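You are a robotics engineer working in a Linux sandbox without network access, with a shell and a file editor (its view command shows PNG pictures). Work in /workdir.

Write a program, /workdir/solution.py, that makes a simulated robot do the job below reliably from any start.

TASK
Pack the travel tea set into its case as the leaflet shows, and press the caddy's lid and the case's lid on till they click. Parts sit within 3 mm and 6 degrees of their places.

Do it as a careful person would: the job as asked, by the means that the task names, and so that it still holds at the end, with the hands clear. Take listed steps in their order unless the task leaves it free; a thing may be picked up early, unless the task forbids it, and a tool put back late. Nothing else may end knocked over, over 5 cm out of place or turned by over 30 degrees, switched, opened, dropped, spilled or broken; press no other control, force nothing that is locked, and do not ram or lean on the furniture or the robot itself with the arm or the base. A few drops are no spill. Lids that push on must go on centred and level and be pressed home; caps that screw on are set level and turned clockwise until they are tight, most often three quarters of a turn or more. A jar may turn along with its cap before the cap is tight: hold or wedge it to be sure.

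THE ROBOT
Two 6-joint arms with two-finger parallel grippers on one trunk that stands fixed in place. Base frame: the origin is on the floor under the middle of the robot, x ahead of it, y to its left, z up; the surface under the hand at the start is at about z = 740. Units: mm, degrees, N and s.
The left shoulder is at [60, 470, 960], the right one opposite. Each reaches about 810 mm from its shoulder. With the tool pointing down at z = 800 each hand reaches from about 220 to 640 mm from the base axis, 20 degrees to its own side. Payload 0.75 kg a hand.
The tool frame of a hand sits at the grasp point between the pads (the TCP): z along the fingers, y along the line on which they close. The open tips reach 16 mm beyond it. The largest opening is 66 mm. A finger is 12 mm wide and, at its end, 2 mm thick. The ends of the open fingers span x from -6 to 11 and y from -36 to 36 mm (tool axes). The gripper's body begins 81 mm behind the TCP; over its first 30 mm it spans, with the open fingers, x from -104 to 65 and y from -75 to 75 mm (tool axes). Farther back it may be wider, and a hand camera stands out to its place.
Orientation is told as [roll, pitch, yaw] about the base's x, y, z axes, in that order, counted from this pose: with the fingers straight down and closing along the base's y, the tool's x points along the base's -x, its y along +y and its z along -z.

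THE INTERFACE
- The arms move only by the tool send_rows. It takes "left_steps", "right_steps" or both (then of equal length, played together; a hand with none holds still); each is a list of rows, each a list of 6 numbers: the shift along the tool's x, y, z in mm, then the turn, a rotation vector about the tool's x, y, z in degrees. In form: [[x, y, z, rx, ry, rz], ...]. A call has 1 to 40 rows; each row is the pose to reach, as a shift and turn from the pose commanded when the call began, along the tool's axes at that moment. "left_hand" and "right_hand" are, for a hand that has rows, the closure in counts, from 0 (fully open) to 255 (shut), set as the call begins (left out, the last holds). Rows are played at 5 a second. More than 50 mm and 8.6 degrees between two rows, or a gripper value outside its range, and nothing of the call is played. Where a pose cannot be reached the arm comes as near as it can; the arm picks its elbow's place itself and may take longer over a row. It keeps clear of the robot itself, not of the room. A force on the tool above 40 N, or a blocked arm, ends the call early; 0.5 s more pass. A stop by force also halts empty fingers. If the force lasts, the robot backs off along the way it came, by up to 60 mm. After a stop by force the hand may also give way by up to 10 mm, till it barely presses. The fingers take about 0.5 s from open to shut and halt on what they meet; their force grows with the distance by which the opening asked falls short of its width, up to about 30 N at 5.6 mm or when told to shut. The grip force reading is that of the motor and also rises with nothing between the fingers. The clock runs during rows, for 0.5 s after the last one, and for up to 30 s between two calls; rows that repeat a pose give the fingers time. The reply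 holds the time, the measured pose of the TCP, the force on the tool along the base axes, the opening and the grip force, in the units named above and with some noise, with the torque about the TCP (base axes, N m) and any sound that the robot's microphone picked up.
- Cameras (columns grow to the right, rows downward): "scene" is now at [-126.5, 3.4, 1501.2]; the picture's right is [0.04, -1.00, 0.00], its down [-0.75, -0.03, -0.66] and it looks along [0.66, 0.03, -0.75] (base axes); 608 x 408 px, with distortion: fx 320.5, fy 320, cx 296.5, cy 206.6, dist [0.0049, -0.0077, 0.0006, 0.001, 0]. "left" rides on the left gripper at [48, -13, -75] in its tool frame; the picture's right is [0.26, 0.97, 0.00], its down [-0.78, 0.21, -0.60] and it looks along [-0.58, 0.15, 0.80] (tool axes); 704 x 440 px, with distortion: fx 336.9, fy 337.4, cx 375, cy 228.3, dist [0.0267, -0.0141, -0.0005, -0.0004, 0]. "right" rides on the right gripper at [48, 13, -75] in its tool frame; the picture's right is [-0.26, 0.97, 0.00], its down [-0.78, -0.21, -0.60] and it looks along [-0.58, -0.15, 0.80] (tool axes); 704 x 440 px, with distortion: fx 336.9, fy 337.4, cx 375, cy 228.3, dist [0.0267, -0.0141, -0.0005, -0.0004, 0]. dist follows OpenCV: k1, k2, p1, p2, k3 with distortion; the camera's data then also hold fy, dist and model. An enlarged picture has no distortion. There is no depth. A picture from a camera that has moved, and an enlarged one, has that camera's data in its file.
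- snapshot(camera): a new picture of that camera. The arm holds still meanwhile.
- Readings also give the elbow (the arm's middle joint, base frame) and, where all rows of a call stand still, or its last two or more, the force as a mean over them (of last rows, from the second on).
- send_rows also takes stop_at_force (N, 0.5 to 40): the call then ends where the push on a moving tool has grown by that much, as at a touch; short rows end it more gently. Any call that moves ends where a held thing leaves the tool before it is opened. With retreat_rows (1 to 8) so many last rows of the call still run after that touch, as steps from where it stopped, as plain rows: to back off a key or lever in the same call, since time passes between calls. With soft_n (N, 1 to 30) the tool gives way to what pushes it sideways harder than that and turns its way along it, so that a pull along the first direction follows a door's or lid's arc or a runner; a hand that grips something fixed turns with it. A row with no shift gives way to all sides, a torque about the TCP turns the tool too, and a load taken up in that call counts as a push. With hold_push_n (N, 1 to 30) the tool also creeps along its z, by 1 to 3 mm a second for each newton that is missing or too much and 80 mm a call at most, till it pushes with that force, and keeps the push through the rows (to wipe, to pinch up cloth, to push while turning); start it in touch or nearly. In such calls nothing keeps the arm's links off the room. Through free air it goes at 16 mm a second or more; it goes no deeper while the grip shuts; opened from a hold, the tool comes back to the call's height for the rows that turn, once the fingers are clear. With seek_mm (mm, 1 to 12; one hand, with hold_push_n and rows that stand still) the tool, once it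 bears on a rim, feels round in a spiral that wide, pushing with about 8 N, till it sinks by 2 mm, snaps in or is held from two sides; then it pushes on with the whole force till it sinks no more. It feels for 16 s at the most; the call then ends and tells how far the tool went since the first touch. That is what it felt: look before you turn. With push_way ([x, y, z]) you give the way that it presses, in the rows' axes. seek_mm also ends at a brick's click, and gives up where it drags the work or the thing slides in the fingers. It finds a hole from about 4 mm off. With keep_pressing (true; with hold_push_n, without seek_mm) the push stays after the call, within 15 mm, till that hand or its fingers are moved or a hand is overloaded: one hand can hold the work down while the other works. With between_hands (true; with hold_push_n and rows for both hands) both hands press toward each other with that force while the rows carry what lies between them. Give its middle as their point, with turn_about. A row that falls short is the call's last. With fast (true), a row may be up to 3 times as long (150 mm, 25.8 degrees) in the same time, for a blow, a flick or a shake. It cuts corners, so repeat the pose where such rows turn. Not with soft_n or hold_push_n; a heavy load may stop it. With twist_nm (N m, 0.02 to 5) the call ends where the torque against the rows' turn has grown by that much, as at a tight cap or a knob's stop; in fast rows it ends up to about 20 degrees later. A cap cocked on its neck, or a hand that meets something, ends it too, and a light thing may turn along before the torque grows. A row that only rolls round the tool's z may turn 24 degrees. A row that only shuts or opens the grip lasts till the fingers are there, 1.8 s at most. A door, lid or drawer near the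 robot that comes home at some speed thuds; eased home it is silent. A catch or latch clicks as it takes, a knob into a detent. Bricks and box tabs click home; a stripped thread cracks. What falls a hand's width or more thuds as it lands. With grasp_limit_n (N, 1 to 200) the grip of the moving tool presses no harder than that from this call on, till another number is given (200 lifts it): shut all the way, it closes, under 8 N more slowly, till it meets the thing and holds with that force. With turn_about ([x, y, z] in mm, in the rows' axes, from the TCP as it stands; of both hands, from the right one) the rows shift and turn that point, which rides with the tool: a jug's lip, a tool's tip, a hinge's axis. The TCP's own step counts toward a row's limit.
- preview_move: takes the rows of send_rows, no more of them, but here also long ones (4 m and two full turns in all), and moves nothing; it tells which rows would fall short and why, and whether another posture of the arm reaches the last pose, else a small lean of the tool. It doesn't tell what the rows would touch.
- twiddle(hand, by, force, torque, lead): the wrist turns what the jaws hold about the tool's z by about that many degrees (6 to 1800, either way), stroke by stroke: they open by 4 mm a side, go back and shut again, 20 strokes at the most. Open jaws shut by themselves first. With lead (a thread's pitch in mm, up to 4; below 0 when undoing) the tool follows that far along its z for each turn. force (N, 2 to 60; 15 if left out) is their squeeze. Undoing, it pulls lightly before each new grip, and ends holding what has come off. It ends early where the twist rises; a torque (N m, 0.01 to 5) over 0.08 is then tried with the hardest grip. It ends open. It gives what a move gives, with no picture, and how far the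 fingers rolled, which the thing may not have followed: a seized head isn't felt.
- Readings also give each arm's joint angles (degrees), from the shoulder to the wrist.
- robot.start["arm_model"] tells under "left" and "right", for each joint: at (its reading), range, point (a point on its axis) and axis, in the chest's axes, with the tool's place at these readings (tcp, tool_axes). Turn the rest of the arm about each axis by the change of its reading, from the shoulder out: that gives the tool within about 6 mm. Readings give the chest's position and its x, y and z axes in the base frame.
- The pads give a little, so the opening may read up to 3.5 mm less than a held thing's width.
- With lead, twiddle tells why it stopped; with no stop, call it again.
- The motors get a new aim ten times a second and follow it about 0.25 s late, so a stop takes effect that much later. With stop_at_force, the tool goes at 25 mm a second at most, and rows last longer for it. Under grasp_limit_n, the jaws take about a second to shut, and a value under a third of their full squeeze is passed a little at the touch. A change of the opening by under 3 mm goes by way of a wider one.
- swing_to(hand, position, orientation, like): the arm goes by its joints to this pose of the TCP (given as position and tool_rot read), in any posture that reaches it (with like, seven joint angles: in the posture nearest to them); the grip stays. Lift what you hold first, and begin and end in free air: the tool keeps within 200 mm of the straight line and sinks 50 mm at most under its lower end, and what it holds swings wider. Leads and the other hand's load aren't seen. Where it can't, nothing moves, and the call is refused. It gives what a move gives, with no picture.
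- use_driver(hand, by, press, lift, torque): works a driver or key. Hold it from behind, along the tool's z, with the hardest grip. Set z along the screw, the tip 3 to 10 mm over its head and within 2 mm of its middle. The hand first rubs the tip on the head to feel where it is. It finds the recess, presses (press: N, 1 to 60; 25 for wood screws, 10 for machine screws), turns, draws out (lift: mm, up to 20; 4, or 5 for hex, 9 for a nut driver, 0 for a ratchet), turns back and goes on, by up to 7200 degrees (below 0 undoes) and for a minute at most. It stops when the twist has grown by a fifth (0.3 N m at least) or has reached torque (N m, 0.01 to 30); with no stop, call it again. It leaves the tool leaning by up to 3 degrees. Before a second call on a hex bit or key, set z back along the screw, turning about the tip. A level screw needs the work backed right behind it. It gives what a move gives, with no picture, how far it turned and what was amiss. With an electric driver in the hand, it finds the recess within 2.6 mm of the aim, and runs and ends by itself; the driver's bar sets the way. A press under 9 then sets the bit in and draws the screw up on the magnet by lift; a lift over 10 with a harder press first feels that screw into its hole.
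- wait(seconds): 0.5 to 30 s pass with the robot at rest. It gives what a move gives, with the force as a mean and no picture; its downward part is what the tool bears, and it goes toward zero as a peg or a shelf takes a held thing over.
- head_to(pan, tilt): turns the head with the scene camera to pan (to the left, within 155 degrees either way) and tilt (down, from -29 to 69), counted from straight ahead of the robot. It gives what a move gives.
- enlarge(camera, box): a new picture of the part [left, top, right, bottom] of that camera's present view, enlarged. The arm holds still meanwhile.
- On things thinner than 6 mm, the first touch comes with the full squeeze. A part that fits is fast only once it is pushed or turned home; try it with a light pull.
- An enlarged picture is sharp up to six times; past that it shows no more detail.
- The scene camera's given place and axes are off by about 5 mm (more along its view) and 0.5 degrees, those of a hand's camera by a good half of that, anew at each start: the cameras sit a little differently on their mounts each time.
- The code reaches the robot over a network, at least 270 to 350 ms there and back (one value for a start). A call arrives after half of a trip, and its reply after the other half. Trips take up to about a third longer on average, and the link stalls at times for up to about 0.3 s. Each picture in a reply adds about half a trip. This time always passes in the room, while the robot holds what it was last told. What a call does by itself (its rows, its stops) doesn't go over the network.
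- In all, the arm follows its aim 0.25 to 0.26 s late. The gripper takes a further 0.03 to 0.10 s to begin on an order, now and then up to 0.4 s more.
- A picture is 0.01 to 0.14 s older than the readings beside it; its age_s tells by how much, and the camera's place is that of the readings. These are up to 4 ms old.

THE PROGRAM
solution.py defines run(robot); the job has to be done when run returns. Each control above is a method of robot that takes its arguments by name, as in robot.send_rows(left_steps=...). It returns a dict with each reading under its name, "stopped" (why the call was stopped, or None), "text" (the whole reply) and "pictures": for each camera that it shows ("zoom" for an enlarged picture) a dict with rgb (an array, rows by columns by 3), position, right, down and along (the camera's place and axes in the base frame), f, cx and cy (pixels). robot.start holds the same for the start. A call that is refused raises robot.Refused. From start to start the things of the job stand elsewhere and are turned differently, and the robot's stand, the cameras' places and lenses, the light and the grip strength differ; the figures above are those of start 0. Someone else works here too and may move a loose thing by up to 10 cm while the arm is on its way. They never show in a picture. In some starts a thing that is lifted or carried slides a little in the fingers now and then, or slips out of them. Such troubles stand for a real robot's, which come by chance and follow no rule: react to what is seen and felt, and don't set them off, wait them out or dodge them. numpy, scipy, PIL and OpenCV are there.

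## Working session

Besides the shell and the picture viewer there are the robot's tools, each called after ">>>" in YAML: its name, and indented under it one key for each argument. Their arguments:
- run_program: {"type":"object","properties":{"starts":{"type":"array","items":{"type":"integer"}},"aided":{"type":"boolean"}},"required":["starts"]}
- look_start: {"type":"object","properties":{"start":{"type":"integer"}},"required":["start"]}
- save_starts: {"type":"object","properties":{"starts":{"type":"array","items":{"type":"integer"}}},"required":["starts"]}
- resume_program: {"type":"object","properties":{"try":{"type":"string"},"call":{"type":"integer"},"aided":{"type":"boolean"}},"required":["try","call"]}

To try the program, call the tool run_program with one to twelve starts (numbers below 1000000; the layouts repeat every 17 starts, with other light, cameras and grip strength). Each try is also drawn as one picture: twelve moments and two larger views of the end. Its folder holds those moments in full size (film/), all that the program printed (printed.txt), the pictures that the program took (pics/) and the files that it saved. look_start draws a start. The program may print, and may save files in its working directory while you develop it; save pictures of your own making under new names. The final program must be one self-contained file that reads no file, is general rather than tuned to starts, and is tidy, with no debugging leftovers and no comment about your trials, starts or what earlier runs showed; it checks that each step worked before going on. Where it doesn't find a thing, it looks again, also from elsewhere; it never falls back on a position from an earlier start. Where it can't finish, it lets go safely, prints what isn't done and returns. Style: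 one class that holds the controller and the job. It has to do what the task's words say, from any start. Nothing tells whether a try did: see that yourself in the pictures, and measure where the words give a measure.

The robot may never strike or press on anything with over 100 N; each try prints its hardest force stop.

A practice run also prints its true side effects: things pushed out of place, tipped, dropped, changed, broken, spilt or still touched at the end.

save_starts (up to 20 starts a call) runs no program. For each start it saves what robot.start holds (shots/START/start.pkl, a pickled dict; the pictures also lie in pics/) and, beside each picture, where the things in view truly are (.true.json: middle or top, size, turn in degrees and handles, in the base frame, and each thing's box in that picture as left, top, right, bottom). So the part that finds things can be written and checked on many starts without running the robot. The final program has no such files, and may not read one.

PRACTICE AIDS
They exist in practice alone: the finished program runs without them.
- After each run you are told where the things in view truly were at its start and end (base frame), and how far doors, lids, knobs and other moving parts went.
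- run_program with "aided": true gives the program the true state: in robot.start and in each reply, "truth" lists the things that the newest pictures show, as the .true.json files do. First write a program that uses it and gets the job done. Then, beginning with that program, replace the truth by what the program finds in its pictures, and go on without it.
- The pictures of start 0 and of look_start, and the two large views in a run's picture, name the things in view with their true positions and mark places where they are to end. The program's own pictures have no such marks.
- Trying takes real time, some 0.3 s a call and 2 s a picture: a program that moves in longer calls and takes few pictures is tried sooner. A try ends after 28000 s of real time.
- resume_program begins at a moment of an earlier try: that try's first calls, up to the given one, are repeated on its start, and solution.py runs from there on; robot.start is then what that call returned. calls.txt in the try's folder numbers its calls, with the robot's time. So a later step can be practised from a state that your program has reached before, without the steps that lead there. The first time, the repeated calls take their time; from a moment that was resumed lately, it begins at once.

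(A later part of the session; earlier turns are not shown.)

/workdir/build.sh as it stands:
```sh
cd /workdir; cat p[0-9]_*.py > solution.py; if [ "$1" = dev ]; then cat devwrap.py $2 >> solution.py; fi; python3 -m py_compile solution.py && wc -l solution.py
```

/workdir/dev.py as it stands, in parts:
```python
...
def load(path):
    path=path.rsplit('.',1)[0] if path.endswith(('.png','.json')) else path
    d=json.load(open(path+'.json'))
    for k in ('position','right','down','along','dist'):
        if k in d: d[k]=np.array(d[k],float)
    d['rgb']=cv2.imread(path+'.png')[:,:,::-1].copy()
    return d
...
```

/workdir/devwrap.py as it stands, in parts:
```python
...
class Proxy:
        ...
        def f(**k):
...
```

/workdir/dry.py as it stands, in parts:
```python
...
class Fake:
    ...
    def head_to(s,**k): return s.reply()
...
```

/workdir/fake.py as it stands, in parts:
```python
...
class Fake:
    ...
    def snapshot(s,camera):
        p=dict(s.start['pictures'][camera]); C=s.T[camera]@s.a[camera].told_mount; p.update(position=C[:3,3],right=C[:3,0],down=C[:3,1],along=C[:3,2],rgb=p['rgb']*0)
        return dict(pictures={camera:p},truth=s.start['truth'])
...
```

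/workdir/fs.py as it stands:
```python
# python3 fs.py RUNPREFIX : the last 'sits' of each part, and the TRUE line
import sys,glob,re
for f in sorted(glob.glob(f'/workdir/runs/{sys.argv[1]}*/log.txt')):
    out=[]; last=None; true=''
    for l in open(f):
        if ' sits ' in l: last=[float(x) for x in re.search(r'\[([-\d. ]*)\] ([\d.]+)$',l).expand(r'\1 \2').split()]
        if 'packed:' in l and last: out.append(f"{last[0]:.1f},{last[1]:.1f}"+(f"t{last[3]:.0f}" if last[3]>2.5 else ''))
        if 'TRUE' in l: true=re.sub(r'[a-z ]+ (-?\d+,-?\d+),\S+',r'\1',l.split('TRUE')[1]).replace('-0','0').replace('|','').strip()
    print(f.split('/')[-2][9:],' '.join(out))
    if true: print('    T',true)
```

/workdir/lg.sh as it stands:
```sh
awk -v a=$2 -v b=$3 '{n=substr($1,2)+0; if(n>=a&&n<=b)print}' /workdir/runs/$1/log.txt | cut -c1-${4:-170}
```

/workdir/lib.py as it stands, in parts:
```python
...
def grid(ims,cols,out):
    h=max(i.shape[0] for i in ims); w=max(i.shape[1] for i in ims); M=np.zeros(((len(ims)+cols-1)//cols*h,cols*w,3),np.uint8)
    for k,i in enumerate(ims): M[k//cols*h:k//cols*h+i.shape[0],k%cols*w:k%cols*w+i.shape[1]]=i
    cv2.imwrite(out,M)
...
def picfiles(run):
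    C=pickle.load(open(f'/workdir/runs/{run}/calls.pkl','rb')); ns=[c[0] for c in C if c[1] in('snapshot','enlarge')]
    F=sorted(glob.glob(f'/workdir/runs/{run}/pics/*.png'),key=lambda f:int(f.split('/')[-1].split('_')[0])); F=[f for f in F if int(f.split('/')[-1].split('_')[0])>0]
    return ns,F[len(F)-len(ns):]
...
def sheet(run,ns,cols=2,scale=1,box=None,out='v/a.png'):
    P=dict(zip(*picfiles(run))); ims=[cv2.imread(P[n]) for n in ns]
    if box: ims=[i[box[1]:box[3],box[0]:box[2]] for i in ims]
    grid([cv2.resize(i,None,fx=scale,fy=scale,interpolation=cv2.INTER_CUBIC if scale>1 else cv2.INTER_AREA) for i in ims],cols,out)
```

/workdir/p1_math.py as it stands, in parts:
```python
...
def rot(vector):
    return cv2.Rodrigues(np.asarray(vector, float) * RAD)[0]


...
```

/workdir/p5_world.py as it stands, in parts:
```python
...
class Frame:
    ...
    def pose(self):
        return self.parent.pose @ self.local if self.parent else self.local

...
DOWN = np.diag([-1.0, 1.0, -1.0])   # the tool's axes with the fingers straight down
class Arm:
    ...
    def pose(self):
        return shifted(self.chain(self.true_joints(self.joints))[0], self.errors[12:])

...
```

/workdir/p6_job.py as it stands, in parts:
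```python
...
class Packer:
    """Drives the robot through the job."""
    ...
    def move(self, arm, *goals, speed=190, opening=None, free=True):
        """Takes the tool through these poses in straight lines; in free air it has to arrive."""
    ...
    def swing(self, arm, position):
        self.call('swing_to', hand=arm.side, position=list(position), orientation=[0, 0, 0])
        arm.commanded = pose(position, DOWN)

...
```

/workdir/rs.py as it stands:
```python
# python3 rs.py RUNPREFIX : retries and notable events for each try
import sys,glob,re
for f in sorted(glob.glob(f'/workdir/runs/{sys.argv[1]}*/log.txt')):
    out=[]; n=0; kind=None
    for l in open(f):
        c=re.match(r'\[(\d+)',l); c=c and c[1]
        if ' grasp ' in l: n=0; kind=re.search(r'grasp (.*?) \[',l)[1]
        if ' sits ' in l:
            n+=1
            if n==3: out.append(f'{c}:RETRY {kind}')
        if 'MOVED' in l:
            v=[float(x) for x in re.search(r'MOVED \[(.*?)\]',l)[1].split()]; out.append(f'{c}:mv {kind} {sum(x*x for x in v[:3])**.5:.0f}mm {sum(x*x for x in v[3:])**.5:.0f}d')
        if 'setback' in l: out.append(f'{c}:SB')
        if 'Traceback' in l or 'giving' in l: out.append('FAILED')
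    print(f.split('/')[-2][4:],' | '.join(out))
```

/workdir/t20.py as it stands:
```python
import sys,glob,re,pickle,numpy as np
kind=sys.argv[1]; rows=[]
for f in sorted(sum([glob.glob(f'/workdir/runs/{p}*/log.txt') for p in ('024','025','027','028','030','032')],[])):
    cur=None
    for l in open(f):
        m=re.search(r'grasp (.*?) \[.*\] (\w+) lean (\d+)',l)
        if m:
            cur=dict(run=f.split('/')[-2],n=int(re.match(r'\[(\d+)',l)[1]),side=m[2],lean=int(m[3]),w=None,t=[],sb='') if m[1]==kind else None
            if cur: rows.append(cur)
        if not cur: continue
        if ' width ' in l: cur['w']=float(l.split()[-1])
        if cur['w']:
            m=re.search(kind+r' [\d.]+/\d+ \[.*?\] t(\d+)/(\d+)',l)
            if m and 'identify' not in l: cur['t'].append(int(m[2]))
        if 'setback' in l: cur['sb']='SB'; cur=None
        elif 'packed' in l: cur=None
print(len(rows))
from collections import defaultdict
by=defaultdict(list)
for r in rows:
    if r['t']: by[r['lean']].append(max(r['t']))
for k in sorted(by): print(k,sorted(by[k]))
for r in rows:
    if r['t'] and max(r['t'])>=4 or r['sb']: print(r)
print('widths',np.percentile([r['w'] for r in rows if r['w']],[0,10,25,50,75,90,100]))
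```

>>> run_program:
  starts: [214,215,216,217,218,219,220,221,222,223,224,225]
  aided: true

```text
start 214: the program ran to its end; ended at 984 s after 574 calls; force stops 0; side effects: none; picture: runs/034_start214/film.png
truly, at the start (base frame, mm): fitted travel case middle [556.0, 7.0, 759.0], turned 94.0 degrees; glass pitcher middle [403.0, -211.0, 767.0], turned 139.0 degrees; travel teapot middle [369.0, -336.0, 763.0], turned -76.0 degrees; china strainer middle [471.0, -478.0, 755.0], turned -151.0 degrees; travel teapot lid middle [381.0, -30.0, 754.0], turned 68.0 degrees; travel cup middle [523.0, 176.0, 755.0], turned -102.0 degrees; travel cup middle [317.0, 123.0, 755.0], turned -92.0 degrees; travel cup middle [394.0, 72.0, 755.0], turned 7.0 degrees; travel cup middle [411.0, 183.0, 755.0], turned 43.0 degrees; travel cup middle [467.0, 297.0, 755.0], turned -162.0 degrees; travel cup middle [446.0, 388.0, 755.0], turned 180.0 degrees; pocket caddy middle [341.0, -115.0, 769.0], turned 119.0 degrees; clay persimmon middle [338.0, 404.0, 755.0], turned 52.0 degrees; bamboo leaf scoop middle [634.0, 202.0, 748.0], turned -96.0 degrees; pocket caddy lid middle [586.0, 354.0, 748.0], turned -152.0 degrees; travel case lid middle [621.0, -335.0, 786.0], turned 7.0 degrees
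truly, at the end (base frame, mm): fitted travel case middle [366.0, 9.0, 759.0], turned 90.0 degrees; glass pitcher middle [347.0, -51.0, 775.0], turned 158.0 degrees; travel teapot middle [346.0, -52.0, 790.0], turned -44.0 degrees; china strainer middle [346.0, -52.0, 793.0], turned -105.0 degrees; travel case lid middle [366.0, 9.0, 816.0], turned 90.0 degrees; red tea bar middle [405.0, 695.0, 752.0], turned -3.0 degrees; blue tea bar middle [482.0, 695.0, 752.0], turned 3.0 degrees

start 215: the program ran to its end; ended at 1061 s after 601 calls; force stops 0; side effects: none; picture: runs/034_start215/film.png
truly, at the start (base frame, mm): fitted travel case middle [492.0, 25.0, 759.0], turned -94.0 degrees; glass pitcher middle [295.0, -78.0, 767.0], turned -85.0 degrees; travel teapot middle [336.0, -315.0, 763.0], turned 28.0 degrees; china strainer middle [474.0, -285.0, 755.0], turned 133.0 degrees; travel teapot lid middle [359.0, -194.0, 754.0], turned -63.0 degrees; travel cup middle [562.0, 190.0, 755.0], turned 23.0 degrees; travel cup middle [500.0, 406.0, 755.0], turned 165.0 degrees; travel cup middle [432.0, 231.0, 755.0], turned 115.0 degrees; travel cup middle [281.0, 159.0, 755.0], turned 14.0 degrees; travel cup middle [316.0, 482.0, 755.0], turned 114.0 degrees; travel cup middle [545.0, 322.0, 755.0], turned -7.0 degrees; pocket caddy middle [339.0, 42.0, 769.0], turned 115.0 degrees; clay persimmon middle [336.0, 279.0, 755.0], turned 48.0 degrees; bamboo leaf scoop middle [352.0, 134.0, 748.0], turned -93.0 degrees; pocket caddy lid middle [377.0, 365.0, 748.0], turned 122.0 degrees; travel case lid middle [619.0, -228.0, 786.0], turned -87.0 degrees
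truly, at the end (base frame, mm): fitted travel case middle [373.0, 15.0, 759.0], turned -90.0 degrees; travel teapot middle [393.0, 75.0, 790.0], turned 97.0 degrees; china strainer middle [393.0, 76.0, 793.0], turned -168.0 degrees; travel teapot lid middle [393.0, 75.0, 816.0], turned -45.0 degrees; travel case lid middle [373.0, 15.0, 817.0], turned -90.0 degrees; red tea bar middle [355.0, 745.0, 752.0], turned -3.0 degrees; blue tea bar middle [432.0, 745.0, 752.0], turned 3.0 degrees
[88] setback: the scoop is not where it was.

start 216: the program ran to its end; ended at 961 s after 561 calls; force stops 0; side effects: none; picture: runs/034_start216/film.png
truly, at the start (base frame, mm): fitted travel case middle [559.0, 38.0, 759.0], turned 90.0 degrees; glass pitcher middle [345.0, -234.0, 767.0], turned -56.0 degrees; travel teapot middle [404.0, -336.0, 763.0], turned 179.0 degrees; china strainer middle [445.0, -443.0, 755.0], turned -99.0 degrees; travel teapot lid middle [399.0, -99.0, 754.0], turned 43.0 degrees; travel cup middle [398.0, 231.0, 755.0], turned -62.0 degrees; travel cup middle [620.0, 428.0, 755.0], turned 86.0 degrees; travel cup middle [501.0, 292.0, 755.0], turned 111.0 degrees; travel cup middle [412.0, 143.0, 755.0], turned -168.0 degrees; travel cup middle [478.0, 426.0, 755.0], turned -63.0 degrees; travel cup middle [532.0, 202.0, 755.0], turned 92.0 degrees; pocket caddy middle [314.0, 290.0, 769.0], turned -67.0 degrees; clay persimmon middle [359.0, 400.0, 755.0], turned 158.0 degrees; bamboo leaf scoop middle [386.0, 65.0, 748.0], turned -8.0 degrees; pocket caddy lid middle [330.0, 131.0, 748.0], turned -22.0 degrees; travel case lid middle [631.0, -225.0, 786.0], turned -161.0 degrees
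truly, at the end (base frame, mm): fitted travel case middle [364.0, 11.0, 759.0], turned 90.0 degrees; glass pitcher middle [344.0, -50.0, 775.0], turned -37.0 degrees; travel teapot middle [344.0, -50.0, 790.0], turned -150.0 degrees; china strainer middle [344.0, -50.0, 793.0], turned -52.0 degrees; travel case lid middle [364.0, 11.0, 816.0], turned -90.0 degrees; red tea bar middle [405.0, 695.0, 752.0], turned -3.0 degrees; blue tea bar middle [482.0, 695.0, 752.0], turned 3.0 degrees

start 217: the program ran to its end; ended at 947 s after 556 calls; force stops 0; side effects: none; picture: runs/034_start217/film.png
truly, at the start (base frame, mm): fitted travel case middle [558.0, 63.0, 759.0], turned 100.0 degrees; glass pitcher middle [431.0, -369.0, 767.0], turned 78.0 degrees; travel teapot middle [331.0, -9.0, 763.0], turned -89.0 degrees; china strainer middle [334.0, -376.0, 755.0], turned 175.0 degrees; travel teapot lid middle [352.0, 110.0, 754.0], turned 49.0 degrees; travel cup middle [550.0, 244.0, 755.0], turned -103.0 degrees; travel cup middle [402.0, 429.0, 755.0], turned -2.0 degrees; travel cup middle [546.0, 575.0, 755.0], turned -61.0 degrees; travel cup middle [573.0, 354.0, 755.0], turned -122.0 degrees; travel cup middle [414.0, 299.0, 755.0], turned 166.0 degrees; travel cup middle [510.0, 476.0, 755.0], turned -76.0 degrees; pocket caddy middle [606.0, 441.0, 769.0], turned 161.0 degrees; clay persimmon middle [404.0, 193.0, 755.0], turned 176.0 degrees; bamboo leaf scoop middle [383.0, -110.0, 748.0], turned -81.0 degrees; pocket caddy lid middle [338.0, 256.0, 748.0], turned 1.0 degrees; travel case lid middle [619.0, -267.0, 786.0], turned -118.0 degrees
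truly, at the end (base frame, mm): fitted travel case middle [367.0, 11.0, 759.0], turned 90.0 degrees; glass pitcher middle [347.0, -50.0, 775.0], turned 117.0 degrees; china strainer middle [347.0, -51.0, 793.0], turned -150.0 degrees; travel case lid middle [367.0, 11.0, 817.0], turned -90.0 degrees
[22] setback: the teapot is not where it was.

start 218: the program ran to its end; ended at 997 s after 575 calls; force stops 0; side effects: none; picture: runs/034_start218/film.png
truly, at the start (base frame, mm): fitted travel case middle [567.0, 12.0, 759.0], turned -167.0 degrees; glass pitcher middle [299.0, -49.0, 767.0], turned -104.0 degrees; travel teapot middle [336.0, -200.0, 763.0], turned -137.0 degrees; china strainer middle [376.0, -343.0, 755.0], turned -124.0 degrees; travel teapot lid middle [291.0, 66.0, 754.0], turned -107.0 degrees; travel cup middle [286.0, 317.0, 755.0], turned 13.0 degrees; travel cup middle [409.0, 172.0, 755.0], turned -73.0 degrees; travel cup middle [544.0, 348.0, 755.0], turned 57.0 degrees; travel cup middle [412.0, 346.0, 755.0], turned 125.0 degrees; travel cup middle [546.0, 450.0, 755.0], turned 110.0 degrees; travel cup middle [452.0, 526.0, 755.0], turned -86.0 degrees; pocket caddy middle [555.0, 163.0, 769.0], turned -25.0 degrees; clay persimmon middle [366.0, 493.0, 755.0], turned -69.0 degrees; bamboo leaf scoop middle [304.0, 229.0, 748.0], turned -32.0 degrees; pocket caddy lid middle [282.0, 439.0, 748.0], turned 70.0 degrees; travel case lid middle [558.0, -183.0, 786.0], turned -173.0 degrees
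truly, at the end (base frame, mm): fitted travel case middle [370.0, 8.0, 759.0], turned -89.0 degrees; travel teapot middle [388.0, 70.0, 790.0], turned -71.0 degrees; china strainer middle [389.0, 70.0, 793.0], turned -65.0 degrees; travel case lid middle [370.0, 9.0, 817.0], turned -89.0 degrees

start 219: the program ran to its end; ended at 1030 s after 560 calls; force stops 0; side effects: none; picture: runs/034_start219/film.png
truly, at the start (base frame, mm): fitted travel case middle [552.0, -26.0, 759.0], turned -92.0 degrees; glass pitcher middle [327.0, -133.0, 767.0], turned 100.0 degrees; travel teapot middle [550.0, -461.0, 763.0], turned 166.0 degrees; china strainer middle [364.0, -322.0, 755.0], turned 4.0 degrees; travel teapot lid middle [373.0, -22.0, 754.0], turned 121.0 degrees; travel cup middle [392.0, 89.0, 755.0], turned -116.0 degrees; travel cup middle [608.0, 235.0, 755.0], turned -86.0 degrees; travel cup middle [525.0, 330.0, 755.0], turned -10.0 degrees; travel cup middle [500.0, 159.0, 755.0], turned -159.0 degrees; travel cup middle [330.0, 379.0, 755.0], turned 34.0 degrees; travel cup middle [429.0, 442.0, 755.0], turned 22.0 degrees; pocket caddy middle [442.0, 245.0, 769.0], turned 161.0 degrees; clay persimmon middle [310.0, 83.0, 755.0], turned 84.0 degrees; bamboo leaf scoop middle [308.0, 231.0, 748.0], turned -102.0 degrees; pocket caddy lid middle [533.0, 236.0, 748.0], turned -171.0 degrees; travel case lid middle [564.0, -285.0, 786.0], turned 9.0 degrees
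truly, at the end (base frame, mm): fitted travel case middle [366.0, 41.0, 759.0], turned -89.0 degrees; travel teapot middle [385.0, 104.0, 790.0], turned -118.0 degrees; china strainer middle [386.0, 102.0, 793.0], turned 86.0 degrees; travel case lid middle [366.0, 41.0, 816.0], turned 91.0 degrees; red tea bar middle [405.0, 695.0, 752.0], turned -3.0 degrees; blue tea bar middle [482.0, 695.0, 752.0], turned 3.0 degrees

start 220: the program ran to its end; ended at 989 s after 552 calls; force stops 0; side effects: none; picture: runs/034_start220/film.png
truly, at the start (base frame, mm): fitted travel case middle [553.0, 15.0, 759.0], turned -100.0 degrees; glass pitcher middle [367.0, -435.0, 767.0], turned 17.0 degrees; travel teapot middle [342.0, -232.0, 763.0], turned -62.0 degrees; china strainer middle [554.0, -174.0, 755.0], turned 74.0 degrees; travel teapot lid middle [319.0, -101.0, 754.0], turned -179.0 degrees; travel cup middle [324.0, 278.0, 755.0], turned 13.0 degrees; travel cup middle [602.0, 212.0, 755.0], turned 22.0 degrees; travel cup middle [367.0, 167.0, 755.0], turned 122.0 degrees; travel cup middle [406.0, -113.0, 755.0], turned 112.0 degrees; travel cup middle [402.0, 379.0, 755.0], turned -144.0 degrees; travel cup middle [509.0, 295.0, 755.0], turned -71.0 degrees; pocket caddy middle [523.0, 207.0, 769.0], turned -89.0 degrees; clay persimmon middle [590.0, 415.0, 755.0], turned -88.0 degrees; bamboo leaf scoop middle [380.0, 27.0, 748.0], turned 34.0 degrees; pocket caddy lid middle [513.0, 378.0, 748.0], turned -41.0 degrees; travel case lid middle [541.0, -382.0, 786.0], turned -177.0 degrees
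truly, at the end (base frame, mm): fitted travel case middle [364.0, 10.0, 759.0], turned -92.0 degrees; glass pitcher middle [386.0, 70.0, 775.0], turned 122.0 degrees; travel teapot middle [386.0, 70.0, 790.0], turned 0.0 degrees; travel case lid middle [365.0, 10.0, 817.0], turned -92.0 degrees; red tea bar middle [405.0, 695.0, 752.0], turned -3.0 degrees; blue tea bar middle [482.0, 695.0, 752.0], turned 3.0 degrees

start 221: the program ran to its end; ended at 1007 s after 557 calls; force stops 0; side effects: none; picture: runs/034_start221/film.png
truly, at the start (base frame, mm): fitted travel case middle [525.0, -20.0, 759.0], turned -90.0 degrees; glass pitcher middle [369.0, -205.0, 767.0], turned -94.0 degrees; travel teapot middle [378.0, -345.0, 763.0], turned -100.0 degrees; china strainer middle [418.0, -506.0, 755.0], turned -179.0 degrees; travel teapot lid middle [352.0, -73.0, 754.0], turned -162.0 degrees; travel cup middle [652.0, 153.0, 755.0], turned 75.0 degrees; travel cup middle [426.0, 393.0, 755.0], turned -159.0 degrees; travel cup middle [525.0, 281.0, 755.0], turned -41.0 degrees; travel cup middle [372.0, 109.0, 755.0], turned -96.0 degrees; travel cup middle [316.0, 384.0, 755.0], turned -176.0 degrees; travel cup middle [522.0, 387.0, 755.0], turned 65.0 degrees; pocket caddy middle [323.0, 227.0, 769.0], turned -166.0 degrees; clay persimmon middle [375.0, 42.0, 755.0], turned 166.0 degrees; bamboo leaf scoop middle [296.0, -252.0, 748.0], turned -100.0 degrees; pocket caddy lid middle [441.0, 250.0, 748.0], turned -180.0 degrees; travel case lid middle [582.0, -300.0, 786.0], turned 158.0 degrees
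truly, at the end (base frame, mm): fitted travel case middle [364.0, 11.0, 759.0], turned -90.0 degrees; glass pitcher middle [383.0, 72.0, 775.0], turned -32.0 degrees; travel teapot middle [384.0, 72.0, 790.0], turned -17.0 degrees; china strainer middle [384.0, 72.0, 793.0], turned -87.0 degrees; bamboo leaf scoop middle [321.0, 66.0, 779.0], turned -89.0 degrees; travel case lid middle [364.0, 11.0, 817.0], turned -90.0 degrees; red tea bar middle [405.0, 695.0, 752.0], turned -3.0 degrees; blue tea bar middle [482.0, 695.0, 752.0], turned 3.0 degrees
[24] setback: the teapot lid is not where it was.

start 222: the program ran to its end; ended at 939 s after 550 calls; force stops 0; side effects: none; picture: runs/034_start222/film.png
truly, at the start (base frame, mm): fitted travel case middle [564.0, 94.0, 759.0], turned 97.0 degrees; glass pitcher middle [362.0, -51.0, 767.0], turned -109.0 degrees; travel teapot middle [377.0, -201.0, 763.0], turned -103.0 degrees; china strainer middle [350.0, -326.0, 755.0], turned 16.0 degrees; travel teapot lid middle [396.0, 48.0, 754.0], turned 180.0 degrees; travel cup middle [482.0, 263.0, 755.0], turned -90.0 degrees; travel cup middle [570.0, 329.0, 755.0], turned -120.0 degrees; travel cup middle [619.0, 483.0, 755.0], turned 176.0 degrees; travel cup middle [437.0, 522.0, 755.0], turned -106.0 degrees; travel cup middle [475.0, 392.0, 755.0], turned 26.0 degrees; travel cup middle [532.0, 522.0, 755.0], turned -86.0 degrees; pocket caddy middle [398.0, 285.0, 769.0], turned -114.0 degrees; clay persimmon middle [328.0, 487.0, 755.0], turned -78.0 degrees; bamboo leaf scoop middle [377.0, 170.0, 748.0], turned -35.0 degrees; pocket caddy lid middle [325.0, 276.0, 748.0], turned 90.0 degrees; travel case lid middle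 [582.0, -197.0, 786.0], turned 45.0 degrees
truly, at the end (base frame, mm): fitted travel case middle [366.0, 13.0, 759.0], turned 90.0 degrees; travel teapot middle [345.0, -48.0, 790.0], turned -85.0 degrees; china strainer middle [344.0, -47.0, 793.0], turned 51.0 degrees; travel case lid middle [366.0, 13.0, 817.0], turned 90.0 degrees

start 223: the program ran to its end; ended at 1013 s after 552 calls; force stops 0; side effects: none; picture: runs/034_start223/film.png
truly, at the start (base frame, mm): fitted travel case middle [517.0, 24.0, 759.0], turned -85.0 degrees; glass pitcher middle [390.0, -161.0, 767.0], turned -84.0 degrees; travel teapot middle [404.0, -280.0, 763.0], turned -93.0 degrees; china strainer middle [398.0, -447.0, 755.0], turned 151.0 degrees; travel teapot lid middle [333.0, 2.0, 754.0], turned -83.0 degrees; travel cup middle [384.0, 502.0, 755.0], turned -138.0 degrees; travel cup middle [389.0, 391.0, 755.0], turned -86.0 degrees; travel cup middle [308.0, 402.0, 755.0], turned 15.0 degrees; travel cup middle [647.0, -55.0, 755.0], turned -1.0 degrees; travel cup middle [544.0, 272.0, 755.0], turned 62.0 degrees; travel cup middle [633.0, 291.0, 755.0], turned -125.0 degrees; pocket caddy middle [323.0, 199.0, 769.0], turned -166.0 degrees; clay persimmon middle [485.0, 475.0, 755.0], turned -173.0 degrees; bamboo leaf scoop middle [320.0, -96.0, 748.0], turned -89.0 degrees; pocket caddy lid middle [403.0, 266.0, 748.0], turned 23.0 degrees; travel case lid middle [589.0, -232.0, 786.0], turned 31.0 degrees
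truly, at the end (base frame, mm): fitted travel case middle [371.0, 5.0, 759.0], turned -92.0 degrees; travel teapot middle [393.0, 65.0, 790.0], turned -30.0 degrees; china strainer middle [393.0, 65.0, 793.0], turned -132.0 degrees; travel case lid middle [371.0, 5.0, 816.0], turned 88.0 degrees; red tea bar middle [405.0, 745.0, 752.0], turned -3.0 degrees

start 224: the program ran to its end; ended at 964 s after 545 calls; force stops 0; side effects: none; picture: runs/034_start224/film.png
truly, at the start (base frame, mm): fitted travel case middle [531.0, -22.0, 759.0], turned -91.0 degrees; glass pitcher middle [494.0, -202.0, 767.0], turned 108.0 degrees; travel teapot middle [397.0, -309.0, 763.0], turned -10.0 degrees; china strainer middle [529.0, -476.0, 755.0], turned -154.0 degrees; travel teapot lid middle [369.0, -106.0, 754.0], turned 60.0 degrees; travel cup middle [490.0, 289.0, 755.0], turned -83.0 degrees; travel cup middle [587.0, 396.0, 755.0], turned -10.0 degrees; travel cup middle [495.0, 186.0, 755.0], turned -158.0 degrees; travel cup middle [362.0, 194.0, 755.0], turned -158.0 degrees; travel cup middle [498.0, 473.0, 755.0], turned -157.0 degrees; travel cup middle [493.0, 392.0, 755.0], turned 95.0 degrees; pocket caddy middle [615.0, 287.0, 769.0], turned 88.0 degrees; clay persimmon middle [598.0, 193.0, 755.0], turned -99.0 degrees; bamboo leaf scoop middle [386.0, 313.0, 748.0], turned -50.0 degrees; pocket caddy lid middle [393.0, 85.0, 748.0], turned 103.0 degrees; travel case lid middle [649.0, -278.0, 786.0], turned -95.0 degrees
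truly, at the end (base frame, mm): fitted travel case middle [365.0, 15.0, 759.0], turned -89.0 degrees; glass pitcher middle [384.0, 77.0, 775.0], turned -173.0 degrees; travel teapot middle [384.0, 77.0, 790.0], turned 61.0 degrees; china strainer middle [386.0, 78.0, 793.0], turned -54.0 degrees; travel case lid middle [365.0, 15.0, 817.0], turned -89.0 degrees; red tea bar middle [405.0, 695.0, 752.0], turned -3.0 degrees; blue tea bar middle [482.0, 695.0, 752.0], turned 3.0 degrees

start 225: the program ran to its end; ended at 1140 s after 632 calls; force stops 0; side effects: none; picture: runs/034_start225/film.png
truly, at the start (base frame, mm): fitted travel case middle [511.0, 57.0, 759.0], turned -93.0 degrees; glass pitcher middle [365.0, -103.0, 767.0], turned 14.0 degrees; travel teapot middle [492.0, -362.0, 763.0], turned 55.0 degrees; china strainer middle [341.0, -394.0, 755.0], turned -95.0 degrees; travel teapot lid middle [315.0, 4.0, 754.0], turned 75.0 degrees; travel cup middle [645.0, 35.0, 755.0], turned -42.0 degrees; travel cup middle [576.0, 419.0, 755.0], turned 155.0 degrees; travel cup middle [417.0, 280.0, 755.0], turned 116.0 degrees; travel cup middle [326.0, 334.0, 755.0], turned 161.0 degrees; travel cup middle [528.0, 322.0, 755.0], turned -28.0 degrees; travel cup middle [419.0, 429.0, 755.0], turned 13.0 degrees; pocket caddy middle [502.0, 238.0, 769.0], turned -165.0 degrees; clay persimmon middle [330.0, 413.0, 755.0], turned 98.0 degrees; bamboo leaf scoop middle [324.0, 116.0, 748.0], turned 123.0 degrees; pocket caddy lid middle [525.0, 519.0, 748.0], turned 65.0 degrees; travel case lid middle [574.0, -189.0, 786.0], turned 176.0 degrees
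truly, at the end (base frame, mm): fitted travel case middle [362.0, 8.0, 759.0], turned -91.0 degrees; travel teapot middle [384.0, 69.0, 790.0], turned 154.0 degrees; china strainer middle [385.0, 69.0, 793.0], turned -17.0 degrees; travel case lid middle [361.0, 8.0, 817.0], turned -91.0 degrees
```

```bash
cd /workdir; mkdir -p bak8 && cp p[0-9]_*.py bak8/; python3 rs.py 034 | cut -c1-220; python3 fs.py 034 | grep -v "^2" | cut -c1-260; python3 slips.py 034 | cut -c1-200; bash lg.sh 034_start215 84 90; bash lg.sh 034_start217 18 24; bash lg.sh 034_start221 20 26; sed -i "s/('024','025','027','028','030','032')/sys.argv[2:]/" t20.py; python3 t20.py teapot 034; grep -h HEARD runs/034*/log.txt | sed 's/.*HEARD//' | sort | uniq -c
```

```text
start214 
start215 88:SB
start216 532:mv case lid 8mm 0d
start217 22:SB
start218 
start219 
start220 
start221 24:SB
start222 207:mv teapot lid 5mm 4d | 230:mv cup 2mm 3d
start223 
start224 163:mv strainer 4mm 3d | 344:RETRY cup
start225 
    T 1,-2 0,0 0,0 0,0 0,0 -1,0 -1,0 -1,0 -2,-1 -1,-1 1,-1 1,0 0,-1 1,0
    T 1,2 1,0 0,0 1,0 1,0 1,1 1,0 2,0 0,-1 0,-1 1,0 1,-1 0,0 1,0
    T 0,0 0,0 0,0 0,0 0,-1 0,-1 -1,-1 0,0 0,0 0,0 0,0 0,-1 0,-1 0,0
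    T 0,0 1,0 -1,0 -1,0 0,0 0,0 0,0 -2,-1 -1,-1 -2,-1 -1,0 0,0 -1,0 -1,0
    T -1,0 -1,-1 -1,0 -1,0 0,1 1,1 -1,1 0,0 0,0 -1,0 0,0 -1,2 0,0 0,0
    T -1,1 -1,0 0,0 -1,1 1,1 0,0 1,1 0,0 0,0 1,1 -1,0 -1,2 -1,0 -1,0
    T 0,-1 0,-1 0,-2 0,2 1,2 0,0 1,0 0,2 1,0 0,0 -1,2 0,0 0,0
    T 0,-2 0,0 0,0 0,0 0,0 1,1 0,1 0,0 0,1 -1,1 0,0 1,0 1,-1 0,0
    T -1,0 0,0 1,2 0,0 1,-1 0,0 0,0 -1,1 0,0 0,1 0,1 0,-1 0,0 0,1
    T 0,-2 0,-1 0,-1 -1,-1 -1,0 0,-1 0,-1 -1,0 0,0 0,0 0,-1 -1,-1 0,0 0,-1
    T -1,0 -1,0 -2,2 -1,2 1,0 0,1 1,1 0,1 0,1 1,0 -1,0 -2,0 0,0 0,0
    T 0,-1 0,0 0,1 0,0 -1,-1 -1,0 0,0 0,0 -1,0 0,0 0,0 0,-1 0,0 0,0
[84 156s]     see caddy 0.71/146 [-4.1 -0.8 -0. ] t0/0
[84 156s]   grasp scoop [347. 134.] left lean 0 cost 1
[86 160s]     see scoop 0.75/170 [-5.4 -0.2 0.4] t0/0
[88 163s]     see scoop 0.04/153 [-29.4 90.8  0.4] t0/0
[88 163s] setback: the scoop is not where it was.
[18 30s]     identify 2 lost [] pitcher 0.68/144 [-2.5 -1.4 0.5] t0/0 | strainer 0.76/66 [-1.1 -1.8 0.1] t0/0
[20 37s]     identify 2 lost [] scoop 0.80/158 [-1.8 -1.7 0.5] t0/0 | strainer 0.76/69 [-1.2 -1.7 0.1] t0/0
[20 37s]   grasp teapot [329. -10.] right lean 0 cost 0
[22 45s]     see teapot 0.08/200 [-69.8 -12.4 -0. ] t0/0
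[22 45s] setback: the teapot is not where it was.
[20 39s]     identify 5 lost [] persimmon 0.76/72 [ 3.4 -1. -0. ] t0/0 | scoop 0.74/171 [ 1.3 -0.6 0.5] t0/0
[20 39s]   grasp teapot lid [355. -73.] right lean 0 cost 0
[22 46s]     see teapot lid 0.74/96 [ 2.9 -0.8 0.1] t0/0
[24 49s]     see teapot lid 0.05/96 [-57.1 -34.8  0.1] t0/0
[24 49s] setback: the teapot lid is not where it was.
14
0 [1, 2, 2, 2, 2]
5 [1]
10 [1, 1, 1, 1, 3, 3]
20 [1]
{'run': '034_start217', 'n': 20, 'side': 'right', 'lean': 0, 'w': None, 't': [], 'sb': 'SB'}
widths [6.8  7.32 7.4  7.7  8.   8.08 8.1 ]
     24  snap
```

View /workdir/runs/034_start225/film.png

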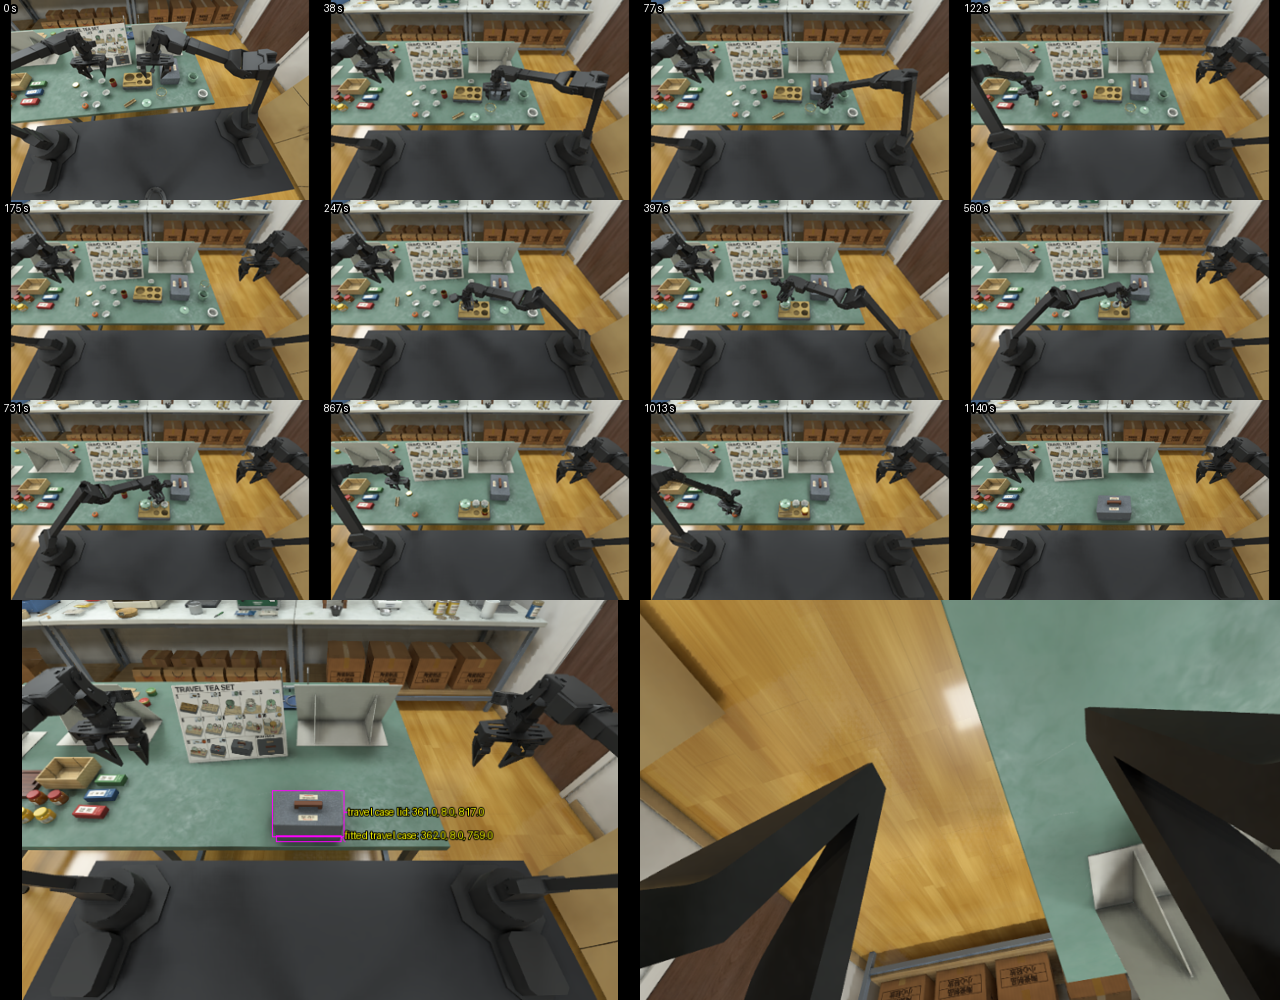

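```bash
cd /workdir && ls v pics | head -40; ls runs/002*/ | head; python3 - <<'E'
from lib import *
L=pickle.load(open('runs/034_start225/log.pkl','rb')); ns=sorted({e['n'] for e in L if e['kind']=='case lid' and e['n']>500}); print(ns)
P=dict(zip(*picfiles('034_start225'))); ns=[n for n in ns if n in P]
sheet('034_start225',[ns[0],ns[1],ns[-2],ns[-1]],2,1)
E
python3 -c "
import json;d=json.load(open('/workdir/shots/0/pics/000_scene.true.json')) if __import__('os').path.exists('/workdir/shots/0/pics/000_scene.true.json') else None;print(str(d)[:1500])"; ls shots/0 shots/0/pics
```

```text
pics:

v:
a.png
b.png
map17.png
map18.png
map20.png
map21.png
map22.png
map23.png
calls.txt
film.png
printed.txt
solution.py
[582, 584, 591, 595, 597, 598, 607, 608, 612, 616, 630]
{'time_s': 0.0, 'things': [{'name': 'fitted travel case', 'centre': [525.0, -20.0, 759.0], 'size': [220.0, 140.0, 38.0], 'yaw': -90.0, 'tilt': 0, 'foot_top_z': [740.0, 778.0], 'box': [278, 187, 353, 230]}, {'name': 'glass pitcher', 'centre': [369.0, -205.0, 767.0], 'size': [72.0, 72.0, 55.0], 'yaw': -94.0, 'tilt': 0, 'foot_top_z': [740.0, 795.0], 'box': [368, 233, 399, 267]}, {'name': 'travel teapot', 'centre': [378.0, -345.0, 763.0], 'size': [74.0, 74.0, 46.0], 'yaw': -100.0, 'tilt': 0, 'foot_top_z': [740.0, 786.0], 'box': [420, 235, 450, 264]}, {'name': 'china strainer', 'centre': [418.0, -506.0, 755.0], 'size': [65.0, 65.0, 30.0], 'yaw': -179.0, 'tilt': 0, 'foot_top_z': [740.0, 770.0], 'box': [474, 230, 503, 254]}, {'name': 'travel teapot lid', 'centre': [352.0, -73.0, 754.0], 'size': [65.0, 65.0, 28.0], 'yaw': -162.0, 'tilt': 0, 'foot_top_z': [740.0, 768.0], 'box': [321, 248, 345, 268]}, {'name': 'travel cup', 'centre': [652.0, 153.0, 755.0], 'size': [52.0, 52.0, 30.0], 'yaw': 75.0, 'tilt': 0, 'foot_top_z':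 [740.0, 770.0], 'box': [259, 171, 270, 184]}, {'name': 'travel cup', 'centre': [426.0, 393.0, 755.0], 'size': [52.0, 52.0, 30.0], 'yaw': -159.0, 'tilt': 0, 'foot_top_z': [740.0, 770.0], 'box': [162, 219, 180, 235]}, {'name': 'travel cup', 'centre': [525.0, 281.0, 755.0], 'size': [52.0, 52.0, 30.0], 'yaw': -41.0, 'tilt': 0, 'foot_top_z': [740.0, 770.0], 'box': [208, 195, 226, 212]}, {'name': 'travel cup', 'centre': [372.0, 109.0, 755.0], 'size': [52.0, 52.0, 30.0], 'yaw
shots/0:
pics
start.pkl

shots/0/pics:
000_left.json
000_left.png
000_left.true.json
000_right.json
000_right.png
000_right.true.json
000_scene.json
000_scene.png
000_scene.true.json
```

View /workdir/v/a.png

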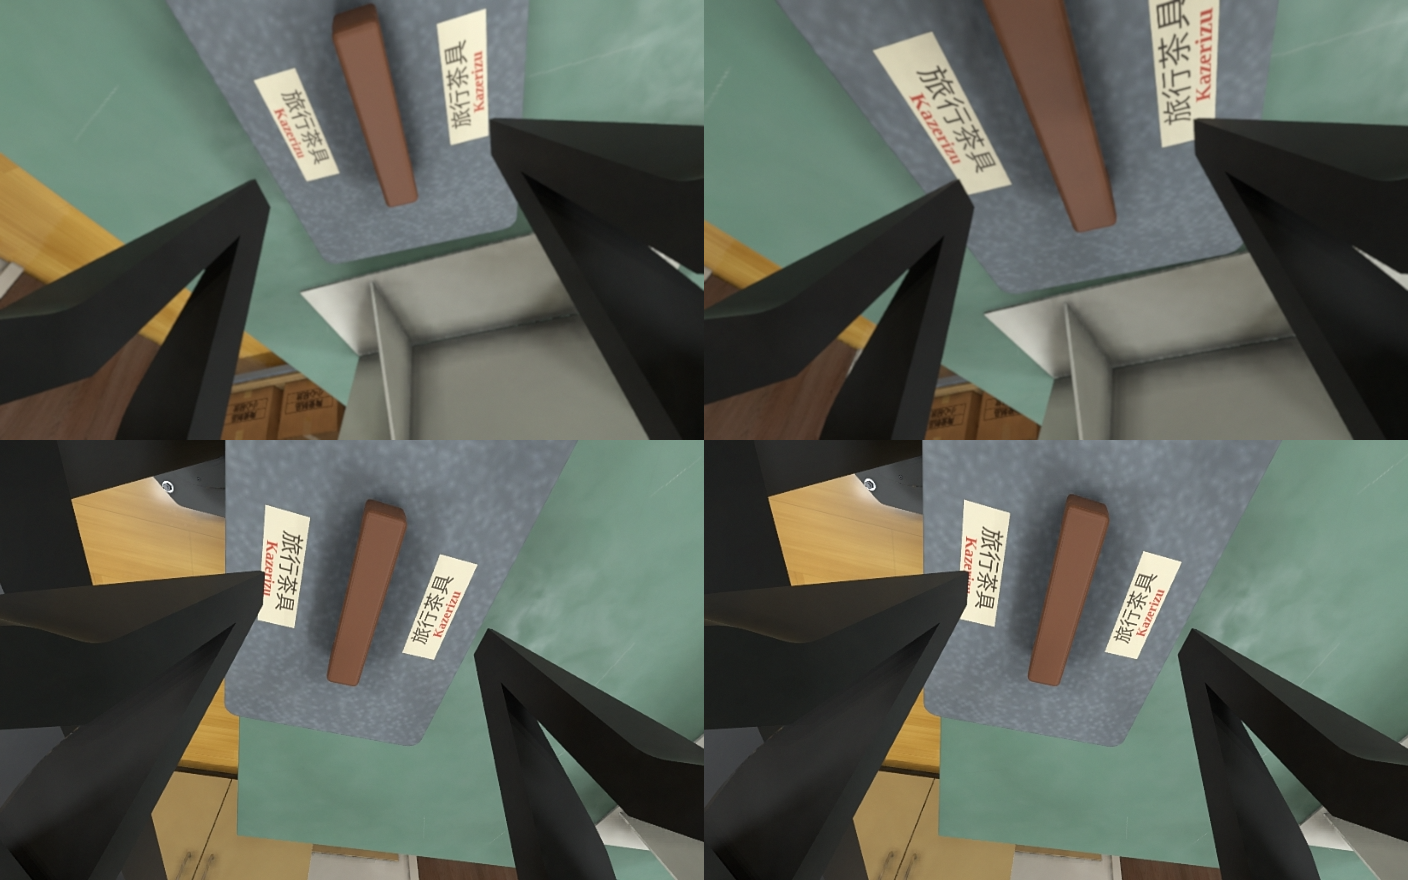

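```bash
cd /workdir && cat > x5.py <<'E'

def run(robot):
    d=Packer(robot)
    for arm in d.arms: d.swing(arm, d.PARKING*[1,arm.sign,1])
    robot.head_to(pan=0,tilt=40)
    robot.snapshot(camera='scene')
    for box in ([140,110,220,175],[200,110,280,175],[140,150,220,215],[200,150,280,215]): robot.enlarge(camera='scene',box=box)
    arm=d.arms[0]
    for y in (260,160):
        d.move(arm,pose((560,y,1000),rot(-Y*35)@DOWN)); robot.snapshot(camera='left')
E
bash build.sh dev x5.py
```

```text
1771 solution.py
```

>>> run_program:
  starts: [225]
  aided: true

```text
start 225: the program ran to its end; ended at 14 s after 12 calls; force stops 0; side effects: none; picture: runs/035_start225/film.png
truly, at the start (base frame, mm): fitted travel case middle [511.0, 57.0, 759.0], turned -93.0 degrees; glass pitcher middle [365.0, -103.0, 767.0], turned 14.0 degrees; travel teapot middle [492.0, -362.0, 763.0], turned 55.0 degrees; china strainer middle [341.0, -394.0, 755.0], turned -95.0 degrees; travel teapot lid middle [315.0, 4.0, 754.0], turned 75.0 degrees; travel cup middle [645.0, 35.0, 755.0], turned -42.0 degrees; travel cup middle [576.0, 419.0, 755.0], turned 155.0 degrees; travel cup middle [417.0, 280.0, 755.0], turned 116.0 degrees; travel cup middle [326.0, 334.0, 755.0], turned 161.0 degrees; travel cup middle [528.0, 322.0, 755.0], turned -28.0 degrees; travel cup middle [419.0, 429.0, 755.0], turned 13.0 degrees; pocket caddy middle [502.0, 238.0, 769.0], turned -165.0 degrees; clay persimmon middle [330.0, 413.0, 755.0], turned 98.0 degrees; bamboo leaf scoop middle [324.0, 116.0, 748.0], turned 123.0 degrees; pocket caddy lid middle [525.0, 519.0, 748.0], turned 65.0 degrees; travel case lid middle [574.0, -189.0, 786.0], turned 176.0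 degrees
truly, at the end (base frame, mm): fitted travel case middle [511.0, 57.0, 759.0], turned -93.0 degrees; glass pitcher middle [365.0, -103.0, 767.0], turned 14.0 degrees; travel teapot middle [492.0, -362.0, 763.0], turned 55.0 degrees; china strainer middle [341.0, -394.0, 755.0], turned -95.0 degrees; travel teapot lid middle [315.0, 4.0, 754.0], turned 75.0 degrees; travel cup middle [645.0, 35.0, 755.0], turned -42.0 degrees; travel cup middle [576.0, 419.0, 755.0], turned 155.0 degrees; travel cup middle [417.0, 280.0, 755.0], turned 116.0 degrees; travel cup middle [326.0, 334.0, 755.0], turned 161.0 degrees; travel cup middle [528.0, 322.0, 755.0], turned -28.0 degrees; travel cup middle [419.0, 429.0, 755.0], turned 13.0 degrees; pocket caddy middle [502.0, 238.0, 769.0], turned -165.0 degrees; clay persimmon middle [330.0, 413.0, 755.0], turned 98.0 degrees; bamboo leaf scoop middle [324.0, 116.0, 748.0], turned 123.0 degrees; pocket caddy lid middle [525.0, 519.0, 748.0], turned 65.0 degrees; travel case lid middle [574.0, -189.0, 786.0], turned 176.0 degrees
```

```bash
cd /workdir && bash build.sh dev; ls runs/035*/pics/*.png; python3 - <<'E'
from lib import *
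F=sorted(glob.glob('runs/035*/pics/*.png')); F=[f for f in F if not f.split('/')[-1].startswith('000')]
ims=[cv2.imread(f) for f in F]; print([i.shape for i in ims])
grid([cv2.resize(i,None,fx=700/i.shape[1],fy=700/i.shape[1],interpolation=cv2.INTER_AREA) for i in ims[-7:-1]],2,'v/a.png')
E
```

```text
1761 solution.py
runs/035_start225/pics/000_left.png
runs/035_start225/pics/000_right.png
runs/035_start225/pics/000_scene.png
runs/035_start225/pics/005_scene.png
runs/035_start225/pics/006_zoom.png
runs/035_start225/pics/007_zoom.png
runs/035_start225/pics/008_zoom.png
runs/035_start225/pics/009_zoom.png
runs/035_start225/pics/012_left.png
runs/035_start225/pics/014_left.png
[(408, 608, 3), (410, 608, 3), (410, 608, 3), (410, 608, 3), (410, 608, 3), (440, 704, 3), (440, 704, 3)]
```

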